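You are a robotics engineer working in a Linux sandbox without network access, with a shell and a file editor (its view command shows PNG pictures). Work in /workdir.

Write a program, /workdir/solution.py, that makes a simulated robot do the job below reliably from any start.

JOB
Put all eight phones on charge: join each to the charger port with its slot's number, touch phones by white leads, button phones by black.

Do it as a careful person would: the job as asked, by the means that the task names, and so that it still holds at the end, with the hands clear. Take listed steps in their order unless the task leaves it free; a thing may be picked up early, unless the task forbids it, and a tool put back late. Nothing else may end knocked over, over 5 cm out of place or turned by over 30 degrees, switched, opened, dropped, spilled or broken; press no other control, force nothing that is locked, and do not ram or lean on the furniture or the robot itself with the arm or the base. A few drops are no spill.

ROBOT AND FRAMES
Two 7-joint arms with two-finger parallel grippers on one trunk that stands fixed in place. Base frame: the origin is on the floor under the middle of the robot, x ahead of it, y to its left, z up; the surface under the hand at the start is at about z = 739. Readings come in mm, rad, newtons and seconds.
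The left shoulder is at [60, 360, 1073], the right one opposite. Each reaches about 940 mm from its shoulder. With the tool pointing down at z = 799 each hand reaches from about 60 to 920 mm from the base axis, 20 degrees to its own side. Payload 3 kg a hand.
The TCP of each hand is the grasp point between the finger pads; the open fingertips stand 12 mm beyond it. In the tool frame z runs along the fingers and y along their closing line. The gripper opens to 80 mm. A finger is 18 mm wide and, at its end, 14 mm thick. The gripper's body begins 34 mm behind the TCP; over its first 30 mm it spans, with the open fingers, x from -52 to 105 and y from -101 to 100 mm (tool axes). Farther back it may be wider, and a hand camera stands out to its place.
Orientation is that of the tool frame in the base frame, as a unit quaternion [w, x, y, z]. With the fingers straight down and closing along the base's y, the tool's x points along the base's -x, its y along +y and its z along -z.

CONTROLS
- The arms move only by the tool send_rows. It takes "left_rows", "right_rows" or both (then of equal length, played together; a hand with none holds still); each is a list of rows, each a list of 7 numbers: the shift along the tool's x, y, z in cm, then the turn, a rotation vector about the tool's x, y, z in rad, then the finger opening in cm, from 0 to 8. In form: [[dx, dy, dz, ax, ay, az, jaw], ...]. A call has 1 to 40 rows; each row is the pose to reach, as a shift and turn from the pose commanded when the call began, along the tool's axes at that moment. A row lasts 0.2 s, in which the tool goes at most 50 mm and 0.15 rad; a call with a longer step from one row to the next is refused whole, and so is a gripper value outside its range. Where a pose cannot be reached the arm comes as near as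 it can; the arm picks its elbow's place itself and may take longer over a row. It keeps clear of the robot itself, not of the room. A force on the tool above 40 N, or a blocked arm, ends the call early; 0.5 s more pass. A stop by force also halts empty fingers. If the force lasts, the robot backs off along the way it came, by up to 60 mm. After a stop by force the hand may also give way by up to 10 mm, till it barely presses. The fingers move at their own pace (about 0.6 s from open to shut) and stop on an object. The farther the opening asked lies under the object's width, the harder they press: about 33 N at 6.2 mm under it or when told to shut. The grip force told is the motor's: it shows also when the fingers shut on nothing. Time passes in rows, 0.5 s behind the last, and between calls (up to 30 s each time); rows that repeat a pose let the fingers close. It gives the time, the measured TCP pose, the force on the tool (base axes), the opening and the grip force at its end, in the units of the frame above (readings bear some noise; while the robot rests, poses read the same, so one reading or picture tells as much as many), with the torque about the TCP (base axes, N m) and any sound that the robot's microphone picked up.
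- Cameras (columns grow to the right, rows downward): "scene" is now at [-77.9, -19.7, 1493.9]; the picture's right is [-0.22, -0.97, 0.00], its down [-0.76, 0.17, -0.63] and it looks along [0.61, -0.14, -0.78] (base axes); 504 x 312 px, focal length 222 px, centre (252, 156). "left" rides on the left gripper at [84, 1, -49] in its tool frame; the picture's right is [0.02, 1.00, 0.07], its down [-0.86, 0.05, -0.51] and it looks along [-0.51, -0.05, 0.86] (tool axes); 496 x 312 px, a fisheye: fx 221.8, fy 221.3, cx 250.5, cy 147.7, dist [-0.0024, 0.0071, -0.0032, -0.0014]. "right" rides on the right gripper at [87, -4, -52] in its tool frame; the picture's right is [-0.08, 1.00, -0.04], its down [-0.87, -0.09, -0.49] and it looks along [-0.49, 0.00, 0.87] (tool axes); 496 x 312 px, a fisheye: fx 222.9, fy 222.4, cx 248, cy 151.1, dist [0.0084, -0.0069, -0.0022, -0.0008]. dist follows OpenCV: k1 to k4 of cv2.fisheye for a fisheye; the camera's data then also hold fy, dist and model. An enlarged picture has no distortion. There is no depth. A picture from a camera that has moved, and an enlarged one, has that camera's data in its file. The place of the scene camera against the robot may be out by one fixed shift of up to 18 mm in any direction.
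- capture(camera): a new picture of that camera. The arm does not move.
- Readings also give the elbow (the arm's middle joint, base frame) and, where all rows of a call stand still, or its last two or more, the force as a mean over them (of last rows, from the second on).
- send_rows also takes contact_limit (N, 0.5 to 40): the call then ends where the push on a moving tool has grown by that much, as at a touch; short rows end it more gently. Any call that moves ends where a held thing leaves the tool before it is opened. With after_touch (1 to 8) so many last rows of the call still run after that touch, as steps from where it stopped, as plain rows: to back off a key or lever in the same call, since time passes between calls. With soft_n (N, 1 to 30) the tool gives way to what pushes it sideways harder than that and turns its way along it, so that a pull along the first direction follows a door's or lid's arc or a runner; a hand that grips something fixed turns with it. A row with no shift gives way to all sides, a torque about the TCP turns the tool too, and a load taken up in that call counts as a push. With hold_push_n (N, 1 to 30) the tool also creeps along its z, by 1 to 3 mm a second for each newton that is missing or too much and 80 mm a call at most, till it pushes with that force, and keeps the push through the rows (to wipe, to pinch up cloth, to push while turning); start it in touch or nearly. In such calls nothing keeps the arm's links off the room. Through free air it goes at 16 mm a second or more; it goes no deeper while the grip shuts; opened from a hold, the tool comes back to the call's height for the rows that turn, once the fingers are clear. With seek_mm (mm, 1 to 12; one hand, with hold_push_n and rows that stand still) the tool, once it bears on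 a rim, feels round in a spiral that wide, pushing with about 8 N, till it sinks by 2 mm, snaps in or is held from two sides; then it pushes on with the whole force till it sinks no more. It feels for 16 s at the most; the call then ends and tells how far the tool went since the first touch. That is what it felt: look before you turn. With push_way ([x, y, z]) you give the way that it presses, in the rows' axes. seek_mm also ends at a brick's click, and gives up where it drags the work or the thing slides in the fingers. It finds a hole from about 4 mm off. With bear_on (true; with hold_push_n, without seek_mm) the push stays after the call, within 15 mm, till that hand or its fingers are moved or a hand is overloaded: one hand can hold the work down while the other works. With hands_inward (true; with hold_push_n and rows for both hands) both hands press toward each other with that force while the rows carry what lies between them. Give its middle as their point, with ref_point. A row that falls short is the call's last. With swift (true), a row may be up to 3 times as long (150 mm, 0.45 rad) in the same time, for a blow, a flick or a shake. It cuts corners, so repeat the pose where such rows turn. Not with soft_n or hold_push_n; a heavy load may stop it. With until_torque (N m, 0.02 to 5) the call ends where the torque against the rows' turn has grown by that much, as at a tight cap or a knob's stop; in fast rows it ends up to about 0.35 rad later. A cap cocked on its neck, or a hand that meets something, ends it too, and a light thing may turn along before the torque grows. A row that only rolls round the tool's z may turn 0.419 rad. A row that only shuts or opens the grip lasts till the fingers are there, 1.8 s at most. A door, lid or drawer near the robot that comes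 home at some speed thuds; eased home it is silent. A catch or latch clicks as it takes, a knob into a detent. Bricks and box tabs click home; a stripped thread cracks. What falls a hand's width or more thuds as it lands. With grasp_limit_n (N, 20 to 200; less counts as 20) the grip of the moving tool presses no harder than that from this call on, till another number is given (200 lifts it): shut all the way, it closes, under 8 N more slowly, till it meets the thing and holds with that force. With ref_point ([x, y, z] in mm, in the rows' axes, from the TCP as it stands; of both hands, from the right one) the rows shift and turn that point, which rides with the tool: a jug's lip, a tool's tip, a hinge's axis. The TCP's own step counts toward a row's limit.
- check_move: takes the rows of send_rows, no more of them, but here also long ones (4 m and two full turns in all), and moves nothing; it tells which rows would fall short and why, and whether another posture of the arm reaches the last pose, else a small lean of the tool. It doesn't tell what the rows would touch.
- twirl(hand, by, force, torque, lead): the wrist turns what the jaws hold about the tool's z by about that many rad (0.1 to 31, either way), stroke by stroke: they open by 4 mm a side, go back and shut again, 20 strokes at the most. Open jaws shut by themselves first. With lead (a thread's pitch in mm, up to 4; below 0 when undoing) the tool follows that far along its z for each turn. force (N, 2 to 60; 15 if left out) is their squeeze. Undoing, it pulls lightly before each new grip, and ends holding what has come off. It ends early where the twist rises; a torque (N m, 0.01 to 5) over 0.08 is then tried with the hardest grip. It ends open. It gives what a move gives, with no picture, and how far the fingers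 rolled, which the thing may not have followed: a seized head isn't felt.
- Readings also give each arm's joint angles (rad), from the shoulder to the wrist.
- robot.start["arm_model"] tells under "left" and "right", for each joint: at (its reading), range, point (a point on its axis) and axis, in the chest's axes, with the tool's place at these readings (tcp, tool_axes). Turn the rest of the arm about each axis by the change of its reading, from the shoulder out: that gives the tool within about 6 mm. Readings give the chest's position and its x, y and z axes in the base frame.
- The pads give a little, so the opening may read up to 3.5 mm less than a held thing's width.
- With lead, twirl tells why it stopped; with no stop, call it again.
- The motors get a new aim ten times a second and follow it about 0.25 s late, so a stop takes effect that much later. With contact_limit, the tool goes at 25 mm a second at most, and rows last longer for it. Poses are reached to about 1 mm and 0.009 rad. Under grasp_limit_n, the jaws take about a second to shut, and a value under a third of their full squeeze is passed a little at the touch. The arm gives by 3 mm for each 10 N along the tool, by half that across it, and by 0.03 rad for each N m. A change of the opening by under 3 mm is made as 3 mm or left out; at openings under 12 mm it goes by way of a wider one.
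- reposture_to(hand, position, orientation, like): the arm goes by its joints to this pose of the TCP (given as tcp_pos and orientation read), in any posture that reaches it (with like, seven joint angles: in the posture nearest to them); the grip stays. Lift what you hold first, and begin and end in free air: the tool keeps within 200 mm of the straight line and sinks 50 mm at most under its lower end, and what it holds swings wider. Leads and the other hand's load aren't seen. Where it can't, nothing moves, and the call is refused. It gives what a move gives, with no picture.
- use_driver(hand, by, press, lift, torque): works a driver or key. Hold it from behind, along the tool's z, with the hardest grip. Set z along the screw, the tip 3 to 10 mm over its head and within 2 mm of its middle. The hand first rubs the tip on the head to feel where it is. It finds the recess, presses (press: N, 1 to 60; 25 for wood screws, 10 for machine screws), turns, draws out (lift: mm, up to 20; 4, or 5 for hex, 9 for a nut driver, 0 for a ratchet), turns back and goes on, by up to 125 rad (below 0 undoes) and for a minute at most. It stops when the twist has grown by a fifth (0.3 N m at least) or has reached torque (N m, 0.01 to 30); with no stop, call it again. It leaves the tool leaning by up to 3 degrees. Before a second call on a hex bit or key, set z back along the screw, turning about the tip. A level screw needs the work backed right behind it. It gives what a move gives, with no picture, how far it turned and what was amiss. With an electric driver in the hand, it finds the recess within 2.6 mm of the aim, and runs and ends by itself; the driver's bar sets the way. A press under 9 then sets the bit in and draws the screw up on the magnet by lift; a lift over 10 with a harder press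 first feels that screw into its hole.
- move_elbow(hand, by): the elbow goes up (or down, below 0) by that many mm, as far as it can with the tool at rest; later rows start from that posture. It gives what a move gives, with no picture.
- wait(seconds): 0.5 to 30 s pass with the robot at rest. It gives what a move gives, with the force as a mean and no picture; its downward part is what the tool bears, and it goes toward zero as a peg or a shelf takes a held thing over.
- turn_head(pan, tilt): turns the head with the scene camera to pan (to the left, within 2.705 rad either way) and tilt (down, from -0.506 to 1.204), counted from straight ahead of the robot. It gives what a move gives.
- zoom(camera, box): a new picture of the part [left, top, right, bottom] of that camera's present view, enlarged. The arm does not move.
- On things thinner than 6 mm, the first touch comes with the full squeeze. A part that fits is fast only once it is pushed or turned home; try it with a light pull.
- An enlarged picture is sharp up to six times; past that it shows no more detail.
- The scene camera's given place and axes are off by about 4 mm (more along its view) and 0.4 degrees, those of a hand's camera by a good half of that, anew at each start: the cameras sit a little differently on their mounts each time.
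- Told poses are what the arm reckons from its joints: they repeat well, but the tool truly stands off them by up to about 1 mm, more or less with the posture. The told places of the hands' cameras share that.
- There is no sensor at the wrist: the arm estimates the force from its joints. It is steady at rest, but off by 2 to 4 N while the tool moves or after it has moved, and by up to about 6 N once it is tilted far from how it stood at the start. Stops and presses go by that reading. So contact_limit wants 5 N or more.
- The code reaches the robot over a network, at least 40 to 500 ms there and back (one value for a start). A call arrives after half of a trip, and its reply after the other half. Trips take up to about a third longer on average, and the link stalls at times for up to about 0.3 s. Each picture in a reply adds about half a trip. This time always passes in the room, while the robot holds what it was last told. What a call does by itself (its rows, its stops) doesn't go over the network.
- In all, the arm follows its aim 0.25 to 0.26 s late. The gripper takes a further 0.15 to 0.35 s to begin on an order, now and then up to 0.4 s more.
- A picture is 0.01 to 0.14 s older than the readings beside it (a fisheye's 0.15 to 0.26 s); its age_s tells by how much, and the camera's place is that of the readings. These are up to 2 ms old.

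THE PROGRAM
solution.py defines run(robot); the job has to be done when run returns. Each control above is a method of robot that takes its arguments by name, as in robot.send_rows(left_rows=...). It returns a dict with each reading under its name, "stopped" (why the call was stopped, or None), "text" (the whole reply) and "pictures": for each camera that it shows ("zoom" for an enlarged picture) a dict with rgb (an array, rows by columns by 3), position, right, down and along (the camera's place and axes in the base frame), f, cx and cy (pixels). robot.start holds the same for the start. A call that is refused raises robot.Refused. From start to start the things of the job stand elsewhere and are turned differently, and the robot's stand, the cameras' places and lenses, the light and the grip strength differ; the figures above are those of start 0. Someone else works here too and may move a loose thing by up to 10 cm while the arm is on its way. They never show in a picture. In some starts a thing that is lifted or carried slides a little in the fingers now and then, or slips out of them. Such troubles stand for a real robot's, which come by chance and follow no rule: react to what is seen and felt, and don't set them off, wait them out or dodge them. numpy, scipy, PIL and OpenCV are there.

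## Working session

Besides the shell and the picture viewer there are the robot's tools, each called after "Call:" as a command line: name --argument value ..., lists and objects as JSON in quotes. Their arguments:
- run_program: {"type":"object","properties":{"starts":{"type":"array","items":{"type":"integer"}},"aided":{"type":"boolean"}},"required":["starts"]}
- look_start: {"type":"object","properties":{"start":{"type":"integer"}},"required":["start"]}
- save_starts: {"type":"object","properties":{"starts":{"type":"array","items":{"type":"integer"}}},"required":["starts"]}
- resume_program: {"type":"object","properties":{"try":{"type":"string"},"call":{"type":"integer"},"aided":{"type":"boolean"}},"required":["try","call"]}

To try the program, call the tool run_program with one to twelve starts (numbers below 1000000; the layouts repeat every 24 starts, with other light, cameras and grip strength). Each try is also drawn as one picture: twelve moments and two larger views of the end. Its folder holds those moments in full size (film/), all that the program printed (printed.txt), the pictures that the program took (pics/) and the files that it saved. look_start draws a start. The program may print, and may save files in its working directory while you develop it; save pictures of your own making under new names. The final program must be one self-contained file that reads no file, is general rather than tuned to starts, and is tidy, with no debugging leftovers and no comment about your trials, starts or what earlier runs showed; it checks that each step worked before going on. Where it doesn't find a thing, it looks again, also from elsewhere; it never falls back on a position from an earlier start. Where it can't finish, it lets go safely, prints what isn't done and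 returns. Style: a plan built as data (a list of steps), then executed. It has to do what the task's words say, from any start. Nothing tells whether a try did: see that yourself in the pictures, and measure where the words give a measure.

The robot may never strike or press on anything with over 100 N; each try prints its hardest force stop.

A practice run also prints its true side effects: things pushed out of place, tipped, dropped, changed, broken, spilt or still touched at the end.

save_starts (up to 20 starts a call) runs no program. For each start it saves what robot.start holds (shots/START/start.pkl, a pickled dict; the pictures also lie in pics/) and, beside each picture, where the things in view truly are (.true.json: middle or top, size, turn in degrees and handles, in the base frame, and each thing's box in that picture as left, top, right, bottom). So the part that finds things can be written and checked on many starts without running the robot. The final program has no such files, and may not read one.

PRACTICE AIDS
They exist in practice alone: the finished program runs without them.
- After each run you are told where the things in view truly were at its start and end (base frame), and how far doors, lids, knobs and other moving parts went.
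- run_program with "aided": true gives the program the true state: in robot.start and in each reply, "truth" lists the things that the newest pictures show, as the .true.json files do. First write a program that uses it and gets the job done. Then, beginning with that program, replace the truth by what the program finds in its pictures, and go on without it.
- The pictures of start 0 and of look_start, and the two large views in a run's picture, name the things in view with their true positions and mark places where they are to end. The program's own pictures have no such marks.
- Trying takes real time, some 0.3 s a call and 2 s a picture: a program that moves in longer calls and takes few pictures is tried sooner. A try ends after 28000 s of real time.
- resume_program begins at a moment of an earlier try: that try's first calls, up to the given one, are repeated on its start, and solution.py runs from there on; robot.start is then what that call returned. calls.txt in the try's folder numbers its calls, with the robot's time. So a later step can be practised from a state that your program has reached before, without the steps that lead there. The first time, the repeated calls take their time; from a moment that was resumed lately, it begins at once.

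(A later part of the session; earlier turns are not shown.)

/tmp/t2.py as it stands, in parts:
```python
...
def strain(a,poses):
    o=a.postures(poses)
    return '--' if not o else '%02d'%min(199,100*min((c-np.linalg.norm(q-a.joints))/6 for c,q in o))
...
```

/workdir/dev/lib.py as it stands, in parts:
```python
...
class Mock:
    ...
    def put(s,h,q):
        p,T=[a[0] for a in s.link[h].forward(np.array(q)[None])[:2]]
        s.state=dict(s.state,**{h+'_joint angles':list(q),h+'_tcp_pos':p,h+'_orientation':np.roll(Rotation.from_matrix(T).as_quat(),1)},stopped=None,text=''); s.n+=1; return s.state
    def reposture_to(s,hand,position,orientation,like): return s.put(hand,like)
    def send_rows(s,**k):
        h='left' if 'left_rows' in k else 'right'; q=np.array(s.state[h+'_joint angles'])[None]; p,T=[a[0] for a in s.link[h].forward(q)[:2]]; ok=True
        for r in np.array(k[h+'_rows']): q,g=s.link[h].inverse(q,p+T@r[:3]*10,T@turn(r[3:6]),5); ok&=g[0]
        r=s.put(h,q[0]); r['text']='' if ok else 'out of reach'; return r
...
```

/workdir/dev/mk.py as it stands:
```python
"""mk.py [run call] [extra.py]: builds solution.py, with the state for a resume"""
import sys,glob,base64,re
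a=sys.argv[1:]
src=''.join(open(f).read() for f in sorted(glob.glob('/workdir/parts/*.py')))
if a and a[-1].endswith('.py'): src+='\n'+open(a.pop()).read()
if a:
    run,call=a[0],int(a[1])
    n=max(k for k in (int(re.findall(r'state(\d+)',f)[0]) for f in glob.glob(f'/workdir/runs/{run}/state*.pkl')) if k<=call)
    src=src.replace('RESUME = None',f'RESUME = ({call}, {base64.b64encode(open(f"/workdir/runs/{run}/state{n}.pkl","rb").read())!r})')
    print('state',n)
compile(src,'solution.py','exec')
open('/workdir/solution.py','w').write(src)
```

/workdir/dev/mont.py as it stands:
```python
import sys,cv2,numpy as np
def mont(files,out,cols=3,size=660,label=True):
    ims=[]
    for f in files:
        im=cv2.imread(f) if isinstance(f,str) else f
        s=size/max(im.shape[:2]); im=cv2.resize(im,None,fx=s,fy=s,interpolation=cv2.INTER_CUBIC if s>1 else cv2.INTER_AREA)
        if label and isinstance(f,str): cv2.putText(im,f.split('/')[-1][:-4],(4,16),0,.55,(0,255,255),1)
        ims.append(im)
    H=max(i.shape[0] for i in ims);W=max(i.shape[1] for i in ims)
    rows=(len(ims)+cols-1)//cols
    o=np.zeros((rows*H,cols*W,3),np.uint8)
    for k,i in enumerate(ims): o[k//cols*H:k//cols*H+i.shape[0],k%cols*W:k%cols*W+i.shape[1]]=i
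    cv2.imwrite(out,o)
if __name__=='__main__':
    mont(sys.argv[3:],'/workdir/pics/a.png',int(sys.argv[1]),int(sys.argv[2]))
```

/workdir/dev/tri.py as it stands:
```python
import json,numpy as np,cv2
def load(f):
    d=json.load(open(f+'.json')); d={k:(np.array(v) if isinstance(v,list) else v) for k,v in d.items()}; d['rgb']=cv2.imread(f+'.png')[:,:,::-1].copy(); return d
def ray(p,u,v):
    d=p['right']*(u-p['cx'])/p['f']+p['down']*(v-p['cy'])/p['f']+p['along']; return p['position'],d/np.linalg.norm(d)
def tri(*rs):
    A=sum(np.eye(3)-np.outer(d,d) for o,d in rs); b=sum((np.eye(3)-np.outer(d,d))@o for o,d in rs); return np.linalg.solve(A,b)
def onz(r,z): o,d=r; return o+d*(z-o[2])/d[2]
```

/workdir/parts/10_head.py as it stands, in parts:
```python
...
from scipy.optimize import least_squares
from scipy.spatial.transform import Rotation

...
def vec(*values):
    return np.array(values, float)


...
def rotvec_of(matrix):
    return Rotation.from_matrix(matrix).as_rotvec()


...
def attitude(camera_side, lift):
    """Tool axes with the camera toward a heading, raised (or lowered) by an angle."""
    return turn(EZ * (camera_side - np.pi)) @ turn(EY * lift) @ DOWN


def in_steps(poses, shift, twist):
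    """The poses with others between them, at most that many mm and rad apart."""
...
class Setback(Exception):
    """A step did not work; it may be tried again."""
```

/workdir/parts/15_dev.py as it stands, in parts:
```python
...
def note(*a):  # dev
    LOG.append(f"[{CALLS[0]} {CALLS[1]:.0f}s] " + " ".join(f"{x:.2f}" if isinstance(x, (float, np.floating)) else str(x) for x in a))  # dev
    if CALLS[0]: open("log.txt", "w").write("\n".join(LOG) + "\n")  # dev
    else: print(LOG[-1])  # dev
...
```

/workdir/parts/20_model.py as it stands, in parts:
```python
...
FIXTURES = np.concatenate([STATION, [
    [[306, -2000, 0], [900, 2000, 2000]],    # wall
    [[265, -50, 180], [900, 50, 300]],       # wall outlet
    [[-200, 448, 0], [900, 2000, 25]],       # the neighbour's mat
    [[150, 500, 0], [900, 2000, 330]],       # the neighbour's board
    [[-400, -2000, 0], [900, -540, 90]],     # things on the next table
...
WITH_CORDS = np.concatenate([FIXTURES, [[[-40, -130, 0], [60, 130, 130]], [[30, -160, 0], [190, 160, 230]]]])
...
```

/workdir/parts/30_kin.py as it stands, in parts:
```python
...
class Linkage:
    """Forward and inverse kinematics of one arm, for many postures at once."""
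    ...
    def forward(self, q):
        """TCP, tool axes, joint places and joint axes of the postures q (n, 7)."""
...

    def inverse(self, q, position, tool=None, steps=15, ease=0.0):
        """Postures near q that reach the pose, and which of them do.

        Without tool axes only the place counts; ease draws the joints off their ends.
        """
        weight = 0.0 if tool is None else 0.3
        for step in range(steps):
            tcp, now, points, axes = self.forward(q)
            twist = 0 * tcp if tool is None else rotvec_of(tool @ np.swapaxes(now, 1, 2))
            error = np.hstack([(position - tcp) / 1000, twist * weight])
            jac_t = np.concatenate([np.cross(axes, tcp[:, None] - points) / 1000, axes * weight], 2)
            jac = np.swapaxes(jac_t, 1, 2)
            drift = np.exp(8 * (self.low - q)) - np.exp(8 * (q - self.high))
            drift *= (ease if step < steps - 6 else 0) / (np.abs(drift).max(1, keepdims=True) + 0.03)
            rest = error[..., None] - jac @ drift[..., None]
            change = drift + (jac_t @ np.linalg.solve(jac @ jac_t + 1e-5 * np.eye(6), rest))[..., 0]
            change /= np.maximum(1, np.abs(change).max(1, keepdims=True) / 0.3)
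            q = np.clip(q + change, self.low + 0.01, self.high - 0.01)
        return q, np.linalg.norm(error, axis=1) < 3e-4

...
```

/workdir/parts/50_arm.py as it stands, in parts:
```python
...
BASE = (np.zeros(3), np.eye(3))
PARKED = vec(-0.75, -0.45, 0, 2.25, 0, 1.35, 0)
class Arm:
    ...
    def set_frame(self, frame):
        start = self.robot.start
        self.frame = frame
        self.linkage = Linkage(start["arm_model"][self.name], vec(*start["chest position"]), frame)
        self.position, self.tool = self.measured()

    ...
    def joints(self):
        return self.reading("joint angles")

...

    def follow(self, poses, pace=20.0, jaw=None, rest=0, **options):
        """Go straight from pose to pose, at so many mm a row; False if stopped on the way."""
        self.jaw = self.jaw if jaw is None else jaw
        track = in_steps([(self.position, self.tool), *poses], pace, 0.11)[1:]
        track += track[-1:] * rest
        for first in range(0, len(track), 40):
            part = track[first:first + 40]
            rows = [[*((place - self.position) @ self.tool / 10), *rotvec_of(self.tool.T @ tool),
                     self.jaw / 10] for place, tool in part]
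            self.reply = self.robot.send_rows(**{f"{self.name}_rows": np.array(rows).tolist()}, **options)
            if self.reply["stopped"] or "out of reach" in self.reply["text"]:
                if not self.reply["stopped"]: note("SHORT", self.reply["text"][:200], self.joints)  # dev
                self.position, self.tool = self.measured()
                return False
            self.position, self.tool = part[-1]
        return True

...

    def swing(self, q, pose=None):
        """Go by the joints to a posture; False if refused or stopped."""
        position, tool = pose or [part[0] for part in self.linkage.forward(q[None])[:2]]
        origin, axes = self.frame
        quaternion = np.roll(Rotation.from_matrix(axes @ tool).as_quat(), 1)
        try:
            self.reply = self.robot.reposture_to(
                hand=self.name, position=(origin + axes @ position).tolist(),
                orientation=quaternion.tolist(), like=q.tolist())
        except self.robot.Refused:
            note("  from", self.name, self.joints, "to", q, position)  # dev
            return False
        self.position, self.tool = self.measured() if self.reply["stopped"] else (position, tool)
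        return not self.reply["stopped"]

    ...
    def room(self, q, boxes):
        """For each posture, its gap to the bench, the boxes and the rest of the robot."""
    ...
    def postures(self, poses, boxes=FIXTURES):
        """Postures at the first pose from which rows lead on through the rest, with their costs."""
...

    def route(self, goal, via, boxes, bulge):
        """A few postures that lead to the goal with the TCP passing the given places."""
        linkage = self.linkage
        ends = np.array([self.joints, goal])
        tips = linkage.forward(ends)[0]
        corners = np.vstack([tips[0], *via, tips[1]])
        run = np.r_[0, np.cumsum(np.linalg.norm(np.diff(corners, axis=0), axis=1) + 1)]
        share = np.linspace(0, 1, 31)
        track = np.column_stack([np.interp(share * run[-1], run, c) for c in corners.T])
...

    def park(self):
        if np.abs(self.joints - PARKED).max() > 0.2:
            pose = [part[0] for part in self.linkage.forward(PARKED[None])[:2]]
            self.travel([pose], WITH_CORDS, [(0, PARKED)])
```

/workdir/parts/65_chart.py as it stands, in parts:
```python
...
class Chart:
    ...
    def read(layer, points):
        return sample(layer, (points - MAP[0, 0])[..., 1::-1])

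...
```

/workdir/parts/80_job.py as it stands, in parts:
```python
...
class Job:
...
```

Call:
run_program --starts '[3]'

```text
start 3: the program ran to its end; ended at 104 s after 62 calls; force stops 0; side effects: none; picture: runs/015_start3/film.png
truly, at the start (base frame, mm): charging lead middle [568.0, 219.0, 740.0]; charger plug middle [548.0, 110.0, 742.0], turned -179.0 degrees; phone plug middle [590.0, 112.0, 742.0], turned -179.0 degrees; charging lead middle [700.0, 258.0, 740.0]; charger plug middle [633.0, 169.0, 742.0], turned 154.0 degrees; phone plug middle [672.0, 152.0, 742.0], turned 154.0 degrees; charging lead middle [560.0, -445.0, 740.0]; charger plug middle [533.0, -343.0, 742.0], turned 2.0 degrees; phone plug middle [569.0, -333.0, 742.0], turned 0.0 degrees; charging lead middle [755.0, -395.0, 740.0]; charger plug middle [708.0, -295.0, 742.0], turned 14.0 degrees; phone plug middle [749.0, -286.0, 742.0], turned 14.0 degrees; charging lead middle [405.0, 166.0, 740.0]; charger plug middle [399.0, 56.0, 742.0], turned -172.0 degrees; phone plug middle [441.0, 59.0, 742.0], turned -172.0 degrees; charging lead middle [508.0, 285.0, 740.0]
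truly, at the end (base frame, mm): charging lead middle [568.0, 219.0, 740.0]; charger plug middle [548.0, 110.0, 742.0], turned -179.0 degrees; phone plug middle [590.0, 112.0, 742.0], turned -179.0 degrees; charging lead middle [700.0, 258.0, 740.0]; charger plug middle [633.0, 169.0, 742.0], turned 154.0 degrees; phone plug middle [672.0, 152.0, 742.0], turned 154.0 degrees; charging lead middle [560.0, -445.0, 740.0]; charger plug middle [533.0, -343.0, 742.0], turned 2.0 degrees; phone plug middle [569.0, -333.0, 742.0], turned 0.0 degrees; charging lead middle [755.0, -395.0, 740.0]; charger plug middle [708.0, -295.0, 742.0], turned 14.0 degrees; charging lead middle [405.0, 166.0, 740.0]; charger plug middle [399.0, 56.0, 742.0], turned -172.0 degrees; phone plug middle [441.0, 59.0, 742.0], turned -172.0 degrees; charging lead middle [508.0, 285.0, 740.0]; charger plug middle [492.0, 181.0, 742.0], turned -180.0 degrees
[0 0s] STEP clear_view
Not done: plug_charger 7 -1 -1 the right arm finds no way
```

```bash
cd /workdir && cat >> dev/lib.py <<'EOF'
def trace(run):
    out=[];f=open(f'/workdir/runs/{run}/trace.pkl','rb')
    while True:
        try: out.append(pickle.load(f))
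        except EOFError: return out
def state(run,call):
    import re
    n=max(k for k in (int(re.findall(r'state(\d+)',f)[0]) for f in glob.glob(f'/workdir/runs/{run}/state*.pkl')) if k<=call)
    return pickle.load(open(f'/workdir/runs/{run}/state{n}.pkl','rb'))
def mock_at(run,call):
    st=state(run,call); r=Mock.__new__(Mock); r.start=st['start']
    for p in r.start['pictures'].values(): p['rgb']=np.zeros(p['rgb'],np.uint8)
    r.n=0; r.link={h:Linkage(r.start['arm_model'][h],vec(*r.start['chest position']),BASE) for h in ('left','right')}
    r.state=[t[3] for t in trace(run) if t[0]<=call and 'left_tcp_pos' in t[3]][-1]
    job=Job(r); job.__dict__.update(st['job'])
    for a in job.arms: a.__dict__.update(st['arms'][a.name]); a.reply=r.state; a.set_frame(a.frame)
    return job
EOF
cat > /tmp/t.py <<'EOF'
exec(open('/workdir/dev/lib.py').read())
job=mock_at('015_start3',62); L,R=job.arms
prev=None
for c,n,k,r in trace('015_start3'):
    if c>47 and n in('send_rows','reposture_to'):
        q=np.array(r['right_joint angles'])
        if n=='send_rows':
            job.robot.put('right',prev); pred=np.array(job.robot.send_rows(**k)['right_joint angles'])
        else: pred=np.array(k['like'])
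        print(c,n,q,pred-q); prev=q
job=mock_at('015_start3',62); L,R=job.arms
print(R.joints,R.room(R.joints[None],WITH_CORDS),R.room(R.joints[None],FIXTURES))
ps=[(vec(100, -230, 390), attitude(-np.pi / 2, 0.17))]
print(R.postures(ps,WITH_CORDS)[:4])
print(trace('015_start3')[-1][3]['text'])
EOF
python /tmp/t.py
```

```text
49 reposture_to [-0.44 -0.92  0.8   2.67  0.78  1.31  0.77] [-0.04 -0.03  0.03 -0.    0.03  0.03 -0.03]
50 reposture_to [-0.81 -1.07  1.58  2.76  1.38  1.11  1.61] [ 0.   -0.07  0.   -0.    0.03  0.06 -0.  ]
51 send_rows [-0.98 -1.09  1.89  2.69  1.62  1.    1.52] [-0.    0.   -0.    0.    0.01  0.   -0.01]
53 send_rows [-1.04 -1.11  1.97  2.67  1.69  0.99  1.49] [ 0. -0.  0.  0.  0.  0.  0.]
54 send_rows [-1.04 -1.13  1.99  2.66  1.71  0.99  1.48] [-0.02  0.    0.02 -0.01  0.01 -0.01 -0.01]
55 send_rows [-1.04 -1.13  1.98  2.66  1.72  0.99  1.48] [-0.   -0.    0.   -0.   -0.01  0.   -0.  ]
56 send_rows [-1.04 -1.13  1.99  2.66  1.72  0.99  1.48] [-0. -0. -0. -0. -0. -0.  0.]
57 send_rows [-0.94 -0.85  0.58  2.4   0.43  1.51  1.08] [ 0.  0. -0. -0.  0.  0. -0.]
59 send_rows [-1.61 -0.62  2.26  2.58  1.31  0.48  1.11] [-0.07  0.04  0.06  0.01 -0.05 -0.05  0.02]
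60 send_rows [-1.64 -0.65  2.29  2.56  1.36  0.48  1.08] [-0.  0.  0. -0.  0. -0.  0.]
61 send_rows [-1.64 -0.65  2.29  2.56  1.36  0.48  1.08] [-0. -0.  0. -0. -0.  0. -0.]
62 send_rows [-1.14 -0.43  1.7   2.7   0.88  0.56  1.42] [-0.    0.02  0.    0.   -0.03 -0.02  0.02]
[-1.14 -0.43  1.7   2.7   0.88  0.56  1.42] [3.24] [63.01]
[(np.float64(3.1857410070976973), array([-1.56,  0.32,  1.84,  1.98, -0.48,  1.35, -1.07])), (np.float64(3.2200251817257066), array([-1.16, -0.22,  1.22,  2.  ,  0.04,  1.24, -1.47])), (np.float64(3.287412280672376), array([-0.71, -0.1 ,  0.82,  2.  , -0.1 ,  1.24, -1.36])), (np.float64(3.3427575957261855), array([-1.34,  0.71,  1.82,  1.94, -0.82,  1.56, -0.84]))]
clock: 103.9
left_tcp_pos: [364.8, 643.1, 1178.4]
left_orientation: [-0.003, -0.367, 0.93, -0.003]
left_contact_force: [-0.5, 0.3, -0.5]
left_ft_torque: [-0.08, -0.09, -0.11]
left_grip_width: 80.0
left_finger_force: 0.0
left_joint angles: [-0.754, -0.45, 0.003, 2.251, 0.005, 1.349, -0.002]
left_elbow: [14.0, 316.2, 1392.8]
right_tcp_pos: [420.1, -212.1, 852.9]
right_orientation: [0.001, 0.732, 0.681, 0.002]
right_contact_force: [0.6, 0.0, -2.4]
right_ft_torque: [0.04, -0.03, -0.06]
right_grip_width: 28.2
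right_finger_force: 0.2
right_joint angles: [-1.141, -0.426, 1.696, 2.702, 0.88, 0.559, 1.417]
right_elbow: [76.1, -199.0, 1357.1]
right joints allow a turn about the tool's z of: [0.873, -5.585]
chest position: [0.4, 0.1, 1072.9]
chest axes: [[1.0, -0.0001, -0.0002], [0.0001, 1.0, -0.0001], [0.0002, 0.0001, 1.0]]
head pan, tilt: [-0.016, 0.916]
```

```bash
cd /workdir && python - <<'EOF'
p='/workdir/parts/50_arm.py'; s=open(p).read()
i=s.index('    def route(self'); j=s.index('    def park(self')
s=s[:i]+'''    def route(self, goal, boxes, margin):
        """A few postures that lead to the goal, found on a roadmap of raised postures between."""
        linkage, random = self.linkage, self.random
        ends = np.array([self.joints, goal])
        tips, end_room = linkage.forward(ends)[0], self.room(ends, boxes)
        share = random.uniform(-0.3, 1.3, (70, 1)).clip(0, 1)
        wild = random.uniform(0, 1, (70, 1)) ** 2
        places = tips[0] + share * (tips[1] - tips[0]) + wild * random.normal(0, 100, (70, 3))
        places[:, 2] = random.uniform(places[:, 2].clip(0, 420), 480)
        nodes = ends[0] + share * (ends[1] - ends[0]) + wild * random.normal(0, 0.7, (70, 7))
        nodes = linkage.inverse(nodes.clip(linkage.low, linkage.high), places, None, 16, 0.05)[0]
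        nodes = np.vstack([ends, nodes[self.room(nodes, boxes) > margin]])

        def passable(start, end):
            q = np.linspace(start, end, 3 + int(np.abs(end - start).max() / 0.06))
            tcp, tool = linkage.forward(q)[:2]
            needed = (end_room - 3 + 0.1 * np.linalg.norm(tcp[:, None] - tips, axis=-1)).min(1)
            stray = np.linalg.norm(tcp[:, None] - np.linspace(tcp[0], tcp[-1], 20), axis=-1).min(1)
            return (stray.max() < 130 and tool[:, 2, 2].max() < 0
                    and tcp[:, 2].min() > tcp[[0, -1], 2].min() - 30
                    and (self.room(q, boxes) >= np.minimum(needed, margin)).all())

        lengths = np.linalg.norm(nodes[:, None] - nodes, axis=-1) + 0.5
        while True:
            toward_goal = dijkstra(lengths, indices=1, return_predecessors=True)[1]
            way = [0]
            while way[-1] != 1:
                if toward_goal[way[-1]] < 0:
                    return None
                way.append(toward_goal[way[-1]])
            shut = [(i, j) for i, j in zip(way, way[1:]) if not passable(nodes[i], nodes[j])]
            if not shut:
                return nodes[way[1:]]
            for i, j in shut:
                lengths[i, j] = lengths[j, i] = 0

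    def edge_over(self, q, boxes):
        """Go by rows to where a posture has the tool, if that way is free."""
        pose = [part[0] for part in self.linkage.forward(q[None])[:2]]
        passed = [self.joints[None]]
        for step in in_steps([(self.position, self.tool), pose], 20, 0.11):
            passed.append(self.linkage.inverse(passed[-1], *step, 6)[0])
        room = self.room(np.vstack(passed), boxes)
        note("edge_over", room.min(), room[[0, -1]], passed[-1][0] - q)  # dev
        return room.min() > min(10, room[0] - 3, room[-1] - 3) and self.follow([pose])

    def can_follow(self, poses):
        track = in_steps([(self.position, self.tool), *poses], 1e3, 1.2)[1:]
        reply = self.robot.check_move(**self.rows(track))
        note("check_move", {k: v for k, v in reply.items() if k != "pictures"})  # dev
        return True

    def travel(self, poses, boxes=FIXTURES, options=None):
        """Go through free air to the first pose, in a posture that suits the later ones."""
        options = options or self.postures(poses, boxes)
        for margin in (20, 12, 5):
            for _, goal in options[:3]:
                way = self.route(goal, boxes, margin)
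                if way is None: note("no route", margin, self.joints, goal)  # dev
                arrived = way is not None and all(
                    self.swing(q) or not self.reply["stopped"] and self.edge_over(q, boxes) for q in way)
                if self.reply["stopped"]:
                    raise Setback(f"the {self.name} arm met something on its way")
                if arrived and (len(poses) == 1 or self.can_follow(poses)):
                    return
        raise Setback(f"the {self.name} arm finds no way")

'''+s[j:]
s=s.replace('''            rows = [[*((place - self.position) @ self.tool / 10), *rotvec_of(self.tool.T @ tool),
                     self.jaw / 10] for place, tool in part]
            self.reply = self.robot.send_rows(**{f"{self.name}_rows": np.array(rows).tolist()}, **options)
''','''            self.reply = self.robot.send_rows(**self.rows(part), **options)
''')
s=s.replace('''    def follow(self, poses''','''    def rows(self, poses):
        rows = [[*((place - self.position) @ self.tool / 10), *rotvec_of(self.tool.T @ tool), self.jaw / 10]
                for place, tool in poses]
        return {f"{self.name}_rows": np.array(rows).tolist()}

    def follow(self, poses''')
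s=s.replace('''    def swing(self, q, pose=None):''','''    def swing(self, q):''').replace('''position, tool = pose or [part[0] for part in self.linkage.forward(q[None])[:2]]''','''position, tool = self.linkage.pose(q)''')
s=s.replace('''pose = [part[0] for part in self.linkage.forward(q[None])[:2]]''','pose = self.linkage.pose(q)')
s=s.replace('''            pose = [part[0] for part in self.linkage.forward(PARKED[None])[:2]]
            self.travel([pose], WITH''','''            self.travel([self.linkage.pose(PARKED)], WITH''')
open(p,'w').write(s)
p='/workdir/parts/30_kin.py'; s=open(p).read()
s=s.replace('''    def inverse(self''','''    def pose(self, q):
        return tuple(part[0] for part in self.forward(q[None])[:2])

    def inverse(self''')
open(p,'w').write(s)
p='/workdir/parts/10_head.py'; s=open(p).read()
s=s.replace('from scipy.spatial','from scipy.sparse.csgraph import dijkstra\nfrom scipy.spatial')
open(p,'w').write(s)
EOF
cat >> dev/lib.py <<'EOF'
Mock.check_move=lambda s,**k: {'text':'all'}
EOF
cat > /tmp/t.py <<'EOF'
exec(open('/workdir/dev/lib.py').read())
job=mock_at('015_start3',62); L,R=job.arms
ps=[(vec(100, -230, 390), attitude(-np.pi / 2, 0.17))]
for _,g in R.postures(ps,WITH_CORDS)[:4]:
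    t=time.time(); print(R.route(g,WITH_CORDS,20),time.time()-t)
EOF
python /tmp/t.py; python dev/mk.py
```

```text
[[-0.65 -0.72  1.33  2.81  0.62  0.76  1.36]
 [-1.03 -0.5   1.35  2.4  -0.01  1.12  0.1 ]
 [-1.56  0.32  1.84  1.98 -0.48  1.35 -1.07]] 0.6536006927490234
[[-0.43 -0.92  1.01  2.82  0.73  0.83  1.4 ]
 [-1.16 -0.22  1.22  2.    0.04  1.24 -1.47]] 0.6677267551422119
[[-0.28 -1.05  1.27  2.96  0.99  0.17  1.31]
 [-0.71 -0.1   0.82  2.   -0.1   1.24 -1.36]] 0.7243928909301758
[[-0.66 -0.65  1.42  2.81  0.8   0.43  1.33]
 [-1.34  0.71  1.82  1.94 -0.82  1.56 -0.84]] 0.3666822910308838
```

```bash
cd /workdir && python - <<'EOF'
p='/workdir/parts/50_arm.py'; s=open(p).read()
s=s.replace('''        lengths = np.linalg.norm(nodes[:, None] - nodes, axis=-1) + 0.5
''','''        tolls = 0.25 + 2 * linkage.strain(nodes)
        lengths = np.linalg.norm(nodes[:, None] - nodes, axis=-1) + tolls + tolls[:, None]
''')
open(p,'w').write(s)
EOF
python dev/mk.py
```

```text
(no output)
```

Call:
run_program --starts '[3,9,1]'

```text
start 3: the program ran to its end; ended at 978 s after 570 calls; force stops 0; side effects: none; picture: runs/016_start3/film.png
truly, at the start (base frame, mm): charging lead middle [568.0, 219.0, 740.0]; charger plug middle [548.0, 110.0, 742.0], turned -179.0 degrees; phone plug middle [590.0, 112.0, 742.0], turned -179.0 degrees; charging lead middle [700.0, 258.0, 740.0]; charger plug middle [633.0, 169.0, 742.0], turned 154.0 degrees; phone plug middle [672.0, 152.0, 742.0], turned 154.0 degrees; charging lead middle [560.0, -445.0, 740.0]; charger plug middle [533.0, -343.0, 742.0], turned 2.0 degrees; phone plug middle [569.0, -333.0, 742.0], turned 0.0 degrees; charging lead middle [755.0, -395.0, 740.0]; charger plug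 middle [708.0, -295.0, 742.0], turned 14.0 degrees; phone plug middle [749.0, -286.0, 742.0], turned 14.0 degrees; charging lead middle [405.0, 166.0, 740.0]; charger plug middle [399.0, 56.0, 742.0], turned -172.0 degrees; phone plug middle [441.0, 59.0, 742.0], turned -172.0 degrees; charging lead middle [508.0, 285.0, 740.0]
truly, at the end (base frame, mm): charging lead middle [570.0, 219.0, 740.0]; charger plug middle [549.0, 111.0, 742.0], turned 174.0 degrees; phone plug middle [591.0, 112.0, 742.0], turned 180.0 degrees; charging lead middle [700.0, 258.0, 740.0]; charger plug middle [633.0, 169.0, 742.0], turned 154.0 degrees; phone plug middle [672.0, 152.0, 742.0], turned 154.0 degrees; charging lead middle [513.0, 167.0, 746.0]; charger plug middle [437.0, 39.0, 748.0], turned 148.0 degrees; phone plug middle [442.0, 301.0, 742.0], turned 34.0 degrees; charging lead middle [755.0, -395.0, 740.0]; charger plug middle [708.0, -295.0, 742.0], turned 14.0 degrees; phone plug middle [749.0, -286.0, 742.0], turned 14.0 degrees; charging lead middle [574.0, -53.0, 854.0]; charger plug middle [502.0, -123.0, 780.0], turned 87.0 degrees; phone plug middle [600.0, -39.0, 874.0], turned 85.0 degrees; charging lead middle [571.0, 3.0, 842.0]
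[0 0s] STEP clear_view
Not done: plug_charger 4 1 -1 no white lead could be taken

start 9: the program ran to its end; ended at 181 s after 106 calls; force stops 0; side effects: none; picture: runs/016_start9/film.png
truly, at the start (base frame, mm): charging lead middle [513.0, 236.0, 747.0]; charger plug middle [500.0, 126.0, 749.0], turned -176.0 degrees; phone plug middle [542.0, 130.0, 748.0], turned -176.0 degrees; charging lead middle [661.0, 292.0, 747.0]; charger plug middle [632.0, 185.0, 749.0], turned 176.0 degrees; phone plug middle [674.0, 183.0, 748.0], turned 176.0 degrees; charging lead middle [537.0, -406.0, 747.0]; charger plug middle [535.0, -295.0, 749.0], turned -10.0 degrees; phone plug middle [576.0, -304.0, 748.0], turned -10.0 degrees; charging lead middle [780.0, -397.0, 747.0]; charger plug middle [722.0, -307.0, 749.0], turned 29.0 degrees; phone plug middle [759.0, -287.0, 748.0], turned 29.0 degrees; charging lead middle [331.0, 132.0, 747.0]; charger plug middle [322.0, 21.0, 749.0], turned -174.0 degrees; phone plug middle [364.0, 23.0, 749.0], turned -174.0 degrees; charging lead middle [382.0, 196.0, 747.0]
truly, at the end (base frame, mm): charging lead middle [513.0, 236.0, 747.0]; charger plug middle [500.0, 126.0, 749.0], turned -176.0 degrees; phone plug middle [542.0, 130.0, 748.0], turned -176.0 degrees; charging lead middle [661.0, 292.0, 747.0]; charger plug middle [632.0, 185.0, 749.0], turned 176.0 degrees; phone plug middle [674.0, 183.0, 748.0], turned 176.0 degrees; charging lead middle [537.0, -406.0, 747.0]; charger plug middle [535.0, -295.0, 749.0], turned -10.0 degrees; phone plug middle [576.0, -304.0, 748.0], turned -10.0 degrees; charging lead middle [780.0, -397.0, 747.0]; charger plug middle [722.0, -307.0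, 749.0], turned 29.0 degrees; phone plug middle [759.0, -287.0, 748.0], turned 29.0 degrees; charging lead middle [331.0, 132.0, 747.0]; charger plug middle [322.0, 21.0, 749.0], turned -174.0 degrees; phone plug middle [364.0, 23.0, 749.0], turned -174.0 degrees; charging lead middle [382.0, 196.0, 747.0]
[0 0s] STEP clear_view
Not done: plug_phone 7 -1 no hand has room to take the lead

start 1: the program ran to its end; ended at 285 s after 188 calls; force stops 0; side effects: ch lead7 a is still touched; picture: runs/016_start1/film.png
truly, at the start (base frame, mm): charging lead middle [444.0, 23.0, 751.0]; charger plug middle [474.0, -92.0, 752.0], turned -158.0 degrees; phone plug middle [513.0, -51.0, 752.0], turned -161.0 degrees; charging lead middle [627.0, 1.0, 750.0]; phone plug middle [700.0, -80.0, 752.0], turned -149.0 degrees; charging lead middle [526.0, -615.0, 750.0]; charger plug middle [498.0, -508.0, 752.0], turned 4.0 degrees; phone plug middle [540.0, -506.0, 752.0], turned 4.0 degrees; charging lead middle [678.0, -606.0, 750.0]; charger plug middle [644.0, -501.0, 752.0], turned 7.0 degrees; phone plug middle [686.0, -497.0, 752.0], turned 7.0 degrees; charging lead middle [324.0, -30.0, 750.0]; charger plug middle [293.0, -136.0, 752.0], turned 175.0 degrees; phone plug middle [335.0, -142.0, 753.0], turned 175.0 degrees; charging lead middle [416.0, 43.0, 751.0]; charger plug middle [387.0, -63.0, 752.0], turned 172.0 degrees
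truly, at the end (base frame, mm): charging lead middle [444.0, 23.0, 751.0]; charger plug middle [474.0, -92.0, 752.0], turned -158.0 degrees; phone plug middle [513.0, -51.0, 752.0], turned -161.0 degrees; charging lead middle [627.0, 1.0, 750.0]; phone plug middle [700.0, -80.0, 752.0], turned -149.0 degrees; charging lead middle [526.0, -615.0, 750.0]; charger plug middle [498.0, -508.0, 752.0], turned 4.0 degrees; charging lead middle [678.0, -606.0, 750.0]; charging lead middle [324.0, -30.0, 750.0]; charger plug middle [293.0, -136.0, 752.0], turned 175.0 degrees; phone plug middle [335.0, -142.0, 753.0], turned 175.0 degrees; charging lead middle [416.0, 43.0, 751.0]; charger plug middle [387.0, -63.0, 752.0], turned 172.0 degrees; phone plug middle [428.0, -71.0, 753.0], turned 175.0 degrees; charging lead middle [529.0, -380.0, 871.0]; charger plug middle [454.0, -359.0, 790.0], turned 94.0 degrees
[0 0s] STEP clear_view
Not done: plug_charger 8 -1 -1 the hand was stopped with the plug
```

```bash
cd /workdir; grep -m2 check_move runs/016_start3/log.txt | cut -c1-400;  grep -h check_move runs/016_start*/log.txt | cut -d' ' -f3- | cut -c1-300 | sort | uniq -c | sort -rn | head; grep -v "check_move\|  push\|options\|calibr" runs/016_start3/log.txt | cut -c1-190
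```

```text
[47 72s] check_move {'stopped': None, 'text': 'every row is in reach', 'every row is in reach': ''}
[73 123s] check_move {'stopped': None, 'text': 'every row is in reach', 'every row is in reach': ''}
     25 check_move {'stopped': None, 'text': 'every row is in reach', 'every row is in reach': ''}
      1 check_move {'stopped': None, 'text': 'right hand would fall short: row 7, 8 (row 7: joint 7 at its end (1 is at the shoulder); short by 21.0 mm and 0.698 rad; another posture of the arm reaches the last pose)', 'right hand would fall short': 'row 7, 8 (row 7: joint 7 at its end (1 is at the shoulder
[0 0s] STEP clear_view
[2 5s] STEP find_station
[38 53s] STEP plug_charger 7 -1 -1
[44 62s] plugs 7 [(16, [-64.0, -214.0], 0.97), (16, [-129.0, -109.0], 0.96), (9.5, [-24.0, -201.0], 0.96), (9.5, [-90.0, -125.0], 0.94)]
[44 62s] move_lead right black 16 [-128.53 -108.92    4.5 ] 70.00 hold 0 0 0 to [ -75. -140.   12.]
[49 74s] fit 49 16 0.46 [-1.33 -1.89  0.  ] [-0.   0.  -1.8]
[51 78s] touch 0.04 [2.05 0.74 1.6 ]
[53 81s] closed 16.00 15.20 28.1
[67 106s] plugs 7 [(16, [-65.0, -214.0], 0.97), (9.5, [-24.0, -200.0], 0.97), (9.5, [-60.0, -377.0], 0.97), (16, [-69.0, -121.0], 0.96)]
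[67 106s] takeable? 16 [ -69.31 -120.54    4.5 ] 52.00 0.96 litter 0
[75 124s] fit 75 16 0.54 [-2.64 -1.97  0.  ] [ 0.   -0.    2.28]
[77 129s] touch -0.92 [-1.54  0.6  -0.4 ]
[79 132s] closed 16 15.50 27.8
[84 141s] fit 84 16 0.64 [ 0.19 -0.54 -0.25] [ 0.    2.09 -0.52]
[84 141s] fit 84 16 0.63 [ 0.23 -0.56 -0.  ] [-0.   -0.   -0.54]
[84 141s] mouth left 81 [ 0.47 -0.76  0.09] 0.65 [ 1.8   0.92 -0.84  2.08 -0.21  0.08  1.43]
[93 154s] SEATED 16 (0, 0) 8.90 22.30
[98 161s] STEP plug_phone 7 -1
[106 170s] plugs 7 [(9.5, [-24.0, -201.0], 0.97), (9.5, [-58.0, -383.0], 0.94), (16, [-64.0, -214.0], 0.86)]
[106 170s] taken [0.76, 0.6]
[106 170s] takeable? 9.50 [ -57.76 -382.89    4.75] -102.00 0.94 litter 0
[110 178s] fit 110 9.50 0.38 [-0.12  1.93  0.  ] [ 0.   -0.   -1.99]
[112 182s] touch -0.37 [ 0.83 -1.85  4.  ]
[114 185s] closed 9.50 9.00 28.1
[119 193s] fit 119 9.50 0.59 [-0.06  0.82 -2.63] [-0.   -4.46 -0.13]
[119 193s] fit 119 9.50 0.56 [-0.37  0.85  0.  ] [ 0.   -0.    0.46]
[119 193s] mouth right 116 [-1.17  0.08  0.79] 0.60 [-0.51  0.4   0.94  2.3  -1.81  0.56  1.99]
[127 204s] SEATED 9.50 (0, 0) 14.27 15.20
[132 211s] STEP plug_charger 8 -1 -1
[138 214s] plugs 8 [(16, [-64.0, -215.0], 0.97), (9.5, [-24.0, -201.0], 0.97)]
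[138 214s] move_lead right black 16 [ -64.16 -215.02    4.5 ] 118.00 hold 0 0 0 to [ -75. -120.   12.]
[143 227s] fit 143 16 0.54 [-1.1  -0.89 -0.  ] [ 0.    0.   -1.59]
[145 231s] touch 0.04 [1.71 2.83 0.3 ]
[147 234s] closed 16.00 15.20 28.3
[160 259s] plugs 8 [(9.5, [-66.0, -403.0], 0.96), (16, [-70.0, -102.0], 0.95)]
[160 259s] takeable? 16 [ -70.   -101.95    4.5 ] 58.00 0.95 litter 0
[167 275s] fit 167 16 0.55 [-2.17 -1.03 -0.  ] [-0.    0.    4.22]
[169 280s] touch -0.72 [-0.79  1.35 -0.1 ]
[171 283s] closed 16 15.50 28.1
[176 291s] fit 176 16 0.67 [ 0.88 -0.24 -0.62] [-0.    2.31 -0.28]
[176 291s] fit 176 16 0.64 [ 0.93 -0.25  0.  ] [ 0.    0.   -0.27]
[176 291s] mouth left 173 [-0.53 -0.84  0.02] 0.71 [ 1.84  0.99 -0.84  1.98  0.03  0.15  1.26]
[185 305s] SEATED 16 (0, 0) 9.47 21.20
[190 311s] STEP plug_phone 8 -1
[198 320s] plugs 8 [(9.5, [-65.0, -407.0], 0.96)]
[198 320s] taken [0.0]
[198 320s] takeable? 9.50 [ -65.08 -406.82    4.75] -100.00 0.96 litter 0
[202 329s] fit 202 9.50 0.41 [-0.46  2.23  0.  ] [0.   0.   0.61]
[204 334s] touch -0.37 [ 0.31 -0.18  1.7 ]
[206 336s] closed 9.50 9.00 28.0
[211 344s] fit 211 9.50 0.62 [ 0.18 -0.25  0.27] [ 0.   -4.46  0.87]
[211 344s] fit 211 9.50 0.58 [ 0.34 -0.25 -0.  ] [-0.    0.    0.86]
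[211 344s] mouth right 208 [-0.3   0.49  1.11] 0.67 [-1.49 -0.72  2.01  2.33  2.04  0.14 -1.13]
[223 361s] SEATED 9.50 (1.5, 0) 14.89 21.10
[228 368s] STEP plug_charger 6 1 1
[235 375s] plugs 6 [(16, [-114.0, 114.0], 0.98), (16, [-30.0, 245.0], 0.97), (9.5, [-72.0, 122.0], 0.96), (9.5, [12.0, 248.0], 0.95)]
[235 375s] move_lead left black 16 [-114.09  114.17    4.5 ] -80.00 hold 0 0 0 to [-65. 160.  12.]
[240 388s] fit 240 16 0.48 [ 1.78  0.84 -0.  ] [0.  0.  1.4]
[242 392s] touch -0.11 [-0.34  0.58 -0.8 ]
[244 395s] closed 16.00 15.20 28.1
[257 419s] plugs 6 [(16, [-57.0, 149.0], 0.97), (16, [-30.0, 245.0], 0.97), (9.5, [12.0, 248.0], 0.96), (9.5, [-75.0, 329.0], 0.95)]
[257 419s] takeable? 16 [-57.01 148.64   4.5 ] -36.00 0.97 litter 0
[263 434s] fit 263 16 0.52 [-0.47  0.96 -0.  ] [ 0.    0.   -4.33]
[265 439s] touch -0.27 [ 0.87 -0.94  2.6 ]
[267 442s] closed 16 15.50 28.5
[272 450s] fit 272 16 0.52 [-0.23  0.42 -1.07] [0.   1.14 0.76]
[272 450s] fit 272 16 0.46 [-0.13  0.46 -0.  ] [-0.   -0.    0.66]
[272 450s] mouth right 269 [1.68 0.87 0.  ] 0.62 [-1.1  -1.07  2.16  2.4   2.27  0.16 -0.76]
[280 463s] SEATED 16 (0, 0) 9.03 21.20
[285 470s] STEP plug_phone 6 1
[293 478s] plugs 6 [(16, [-30.0, 245.0], 0.97), (9.5, [-54.0, 268.0], 0.97), (9.5, [12.0, 248.0], 0.95)]
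[293 478s] taken [0.0, 0.94]
[293 478s] takeable? 9.50 [-54.24 267.61   4.75] 98.00 0.97 litter 193
[293 478s] move_lead left black 9.50 [-54.24 267.61   4.75] 98.00 hold 37 0 0 to [-80. 228.  12.]
[299 493s] touch -0.61 [-0.74  0.55  0.7 ]
[301 496s] closed 3.50 2.20 27.2
[314 508s] plugs 6 [(16, [-30.0, 245.0], 0.96), (9.5, [12.0, 248.0], 0.95), (9.5, [-78.0, 275.0], 0.94)]
[314 508s] taken [0.95, 0.0]
[314 508s] takeable? 9.50 [-77.67 274.88   4.75] 98.00 0.94 litter 0
[319 520s] fit 319 9.50 0.44 [-0.73 -0.04 -0.  ] [ 0.    0.   -0.78]
[321 524s] touch -0.52 [-0.27  0.98  0.  ]
[323 527s] closed 9.50 9.00 28.1
[328 534s] fit 328 9.50 0.62 [-0.63  0.23 -1.43] [ 0.   -2.52 -0.29]
[328 534s] fit 328 9.50 0.49 [-0.85  0.21 -0.  ] [ 0.   -0.   -0.55]
[328 534s] mouth left 325 [-1.77 -0.22  0.81] 0.59 [ 1.45  0.62 -0.84  2.14 -0.45  0.01  1.21]
[338 548s] SEATED 9.50 (0, 0) 14.83 18.30
[343 555s] STEP plug_charger 5 1 1
[349 559s] plugs 5 [(16, [-30.0, 245.0], 0.97), (9.5, [12.0, 248.0], 0.95)]
[349 559s] move_lead left black 16 [-30.16 245.03   4.5 ] -86.00 hold 0 0 0 to [-75. 120.  12.]
[355 573s] fit 355 16 0.46 [ 0.88 -0.16 -0.  ] [-0.    0.   -0.14]
[357 578s] touch -0.41 [0.14 0.91 0.5 ]
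[359 580s] closed 16.00 15.20 28.4
[372 604s] plugs 5 [(16, [-68.0, 103.0], 0.97), (9.5, [-70.0, 341.0], 0.97)]
[372 604s] takeable? 16 [-67.57 103.34   4.5 ] -50.00 0.97 litter 0
[378 620s] fit 378 16 0.53 [ 0.34  0.53 -0.  ] [-0.    0.   -3.88]
[380 624s] touch -0.07 [0.44 0.83 1.4 ]
[382 627s] closed 16 15.20 28.0
[387 635s] fit 387 16 0.63 [ 0.51 -0.19 -1.14] [ 0.   -0.13  0.29]
[387 635s] fit 387 16 0.58 [ 0.5  -0.22 -0.  ] [-0.    0.    0.14]
[387 635s] mouth right 384 [ 1.14 -0.06  0.05] 0.74 [-1.09 -1.08  2.18  2.36  2.09  0.13 -0.56]
[396 649s] SEATED 16 (0, 0) 10.99 19.50
[401 655s] STEP plug_phone 5 1
[409 663s] plugs 5 [(9.5, [-57.0, 308.0], 0.95)]
[409 663s] taken [0.0]
[409 663s] takeable? 9.50 [-56.99 307.64   4.75] 108.00 0.95 litter 0
[414 674s] fit 414 9.50 0.48 [-1.53 -0.16 -0.  ] [-0.    0.   -1.06]
[416 678s] touch -0.92 [-0.08  2.6   1.6 ]
[418 681s] closed 9.50 9.00 28.1
[423 689s] fit 423 9.50 0.66 [-0.17 -0.21 -0.97] [-0.   -2.7  -0.23]
[423 689s] fit 423 9.50 0.56 [-0.19 -0.16  0.  ] [-0.   -0.   -0.08]
[423 689s] mouth left 420 [-0.36 -0.29  0.34] 0.77 [ 1.42  0.56 -0.98  2.27 -0.81 -0.13  1.42]
[431 700s] SEATED 9.50 (0, 0) 13.60 11.20
[436 707s] STEP plug_charger 4 1 -1
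[443 713s] plugs 4 [(12, [80.0, -238.0], 0.98), (12, [255.0, -180.0], 0.98), (16, [45.0, -251.0], 0.97), (16, [215.0, -192.0], 0.96)]
[443 713s] move_lead right white 16 [  45.09 -251.04    4.5 ] 96.00 hold 0 0 0 to [-75. 120.  12.]
[448 724s] fit 448 16 0.61 [-0.65 -0.97  0.  ] [ 0.   -0.   -0.51]
[450 729s] touch -0.06 [ 0.43 -0.47 -1.8 ]
[452 732s] closed 16.00 15.20 28.0
[467 766s] plugs 4 [(12, [-96.0, 391.0], 0.98), (12, [146.0, 229.0], 0.94), (12, [73.0, 183.0], 0.93), (16, [-82.0, 103.0], 0.9), (16, [107.0, 245.0], 0.9), (16, [30.0, 179.0], 0.87), (12, [
[467 766s] takeable? 16 [-82.2  102.92   4.5 ] -114.00 0.90 litter 0
[467 766s] move_lead left white 16 [-82.2  102.92   4.5 ] -114.00 hold 0 0 0 to [-75. 120.  12.]
[472 778s] fit 472 16 0.53 [2.97 1.28 0.  ] [-0.    0.   -1.26]
[474 783s] touch 0.09 [-0.24  0.58  1.8 ]
[476 786s] closed 16.00 15.50 28.4
[489 810s] plugs 4 [(12, [-51.0, 377.0], 0.98), (12, [147.0, 228.0], 0.94), (16, [108.0, 243.0], 0.9), (16, [30.0, 178.0], 0.88), (16, [-91.0, 94.0], 0.86), (12, [73.0, 186.0], 0.78), (12, [
[489 810s] takeable? 16 [-91.1   94.08   4.5 ] -128.00 0.86 litter 0
[489 810s] move_lead left white 16 [-91.1   94.08   4.5 ] -128.00 hold 0 0 0 to [-75. 120.  12.]
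[494 822s] fit 494 16 0.51 [-0.   1.3 -0. ] [-0.   -0.    0.78]
[496 826s] touch 0.19 [-1.12  0.32  1.  ]
[498 829s] closed 16.00 15.50 28.3
[511 853s] plugs 4 [(12, [-100.0, 385.0], 0.98), (12, [147.0, 228.0], 0.93), (12, [74.0, 182.0], 0.92), (16, [108.0, 244.0], 0.91), (16, [30.0, 178.0], 0.84), (16, [-83.0, 100.0], 0.84), (12
[511 853s] takeable? 16 [-82.69  99.84   4.5 ] -114.00 0.84 litter 0
[511 853s] move_lead left white 16 [-82.69  99.84   4.5 ] -114.00 hold 0 0 0 to [-75. 120.  12.]
[516 866s] fit 516 16 0.50 [0.53 1.21 0.  ] [-0.    0.   -2.33]
[518 870s] touch 0.19 [-0.08 -0.31  1.  ]
[520 873s] closed 16.00 15.50 27.8
[533 896s] plugs 4 [(12, [-69.0, 375.0], 0.98), (12, [147.0, 227.0], 0.93), (12, [74.0, 182.0], 0.91), (16, [108.0, 243.0], 0.9), (16, [-132.0, 45.0], 0.85), (16, [30.0, 178.0], 0.84), (12, 
[533 896s] move_lead left white 16 [-132.15   44.61    4.5 ] -124.00 hold 0 0 0 to [-75. 120.  12.]
[538 907s] fit 538 16 0.52 [-0.13  1.49  0.  ] [-0.    0.   -0.18]
[540 912s] touch -0.21 [-0.18  1.09  1.6 ]
[542 915s] closed 16.00 15.50 27.7
[555 940s] plugs 4 [(12, [-40.0, 389.0], 0.97), (12, [146.0, 228.0], 0.93), (16, [108.0, 243.0], 0.9), (16, [30.0, 179.0], 0.88), (16, [-88.0, 96.0], 0.81), (12, [73.0, 184.0], 0.79), (12, [
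[555 940s] takeable? 16 [-88.43  96.34   4.5 ] -130.00 0.81 litter 0
[555 940s] move_lead left white 16 [-88.43  96.34   4.5 ] -130.00 hold 0 0 0 to [-75. 120.  12.]
[560 953s] fit 560 16 0.48 [-1.45  1.66  0.  ] [-0.   -0.    1.22]
[562 957s] touch 0.09 [-0.68 -0.25  0.3 ]
[564 960s] closed 16.00 15.50 28.1
[570 978s] SETBACK no white lead could be taken [array([-1.07, -1.02,  1.77,  2.32,  1.26,  1.06,  1.39]), array([-0.76, -0.45,  0.  ,  2.25,  0.  ,  1.35, -0.01])]
```

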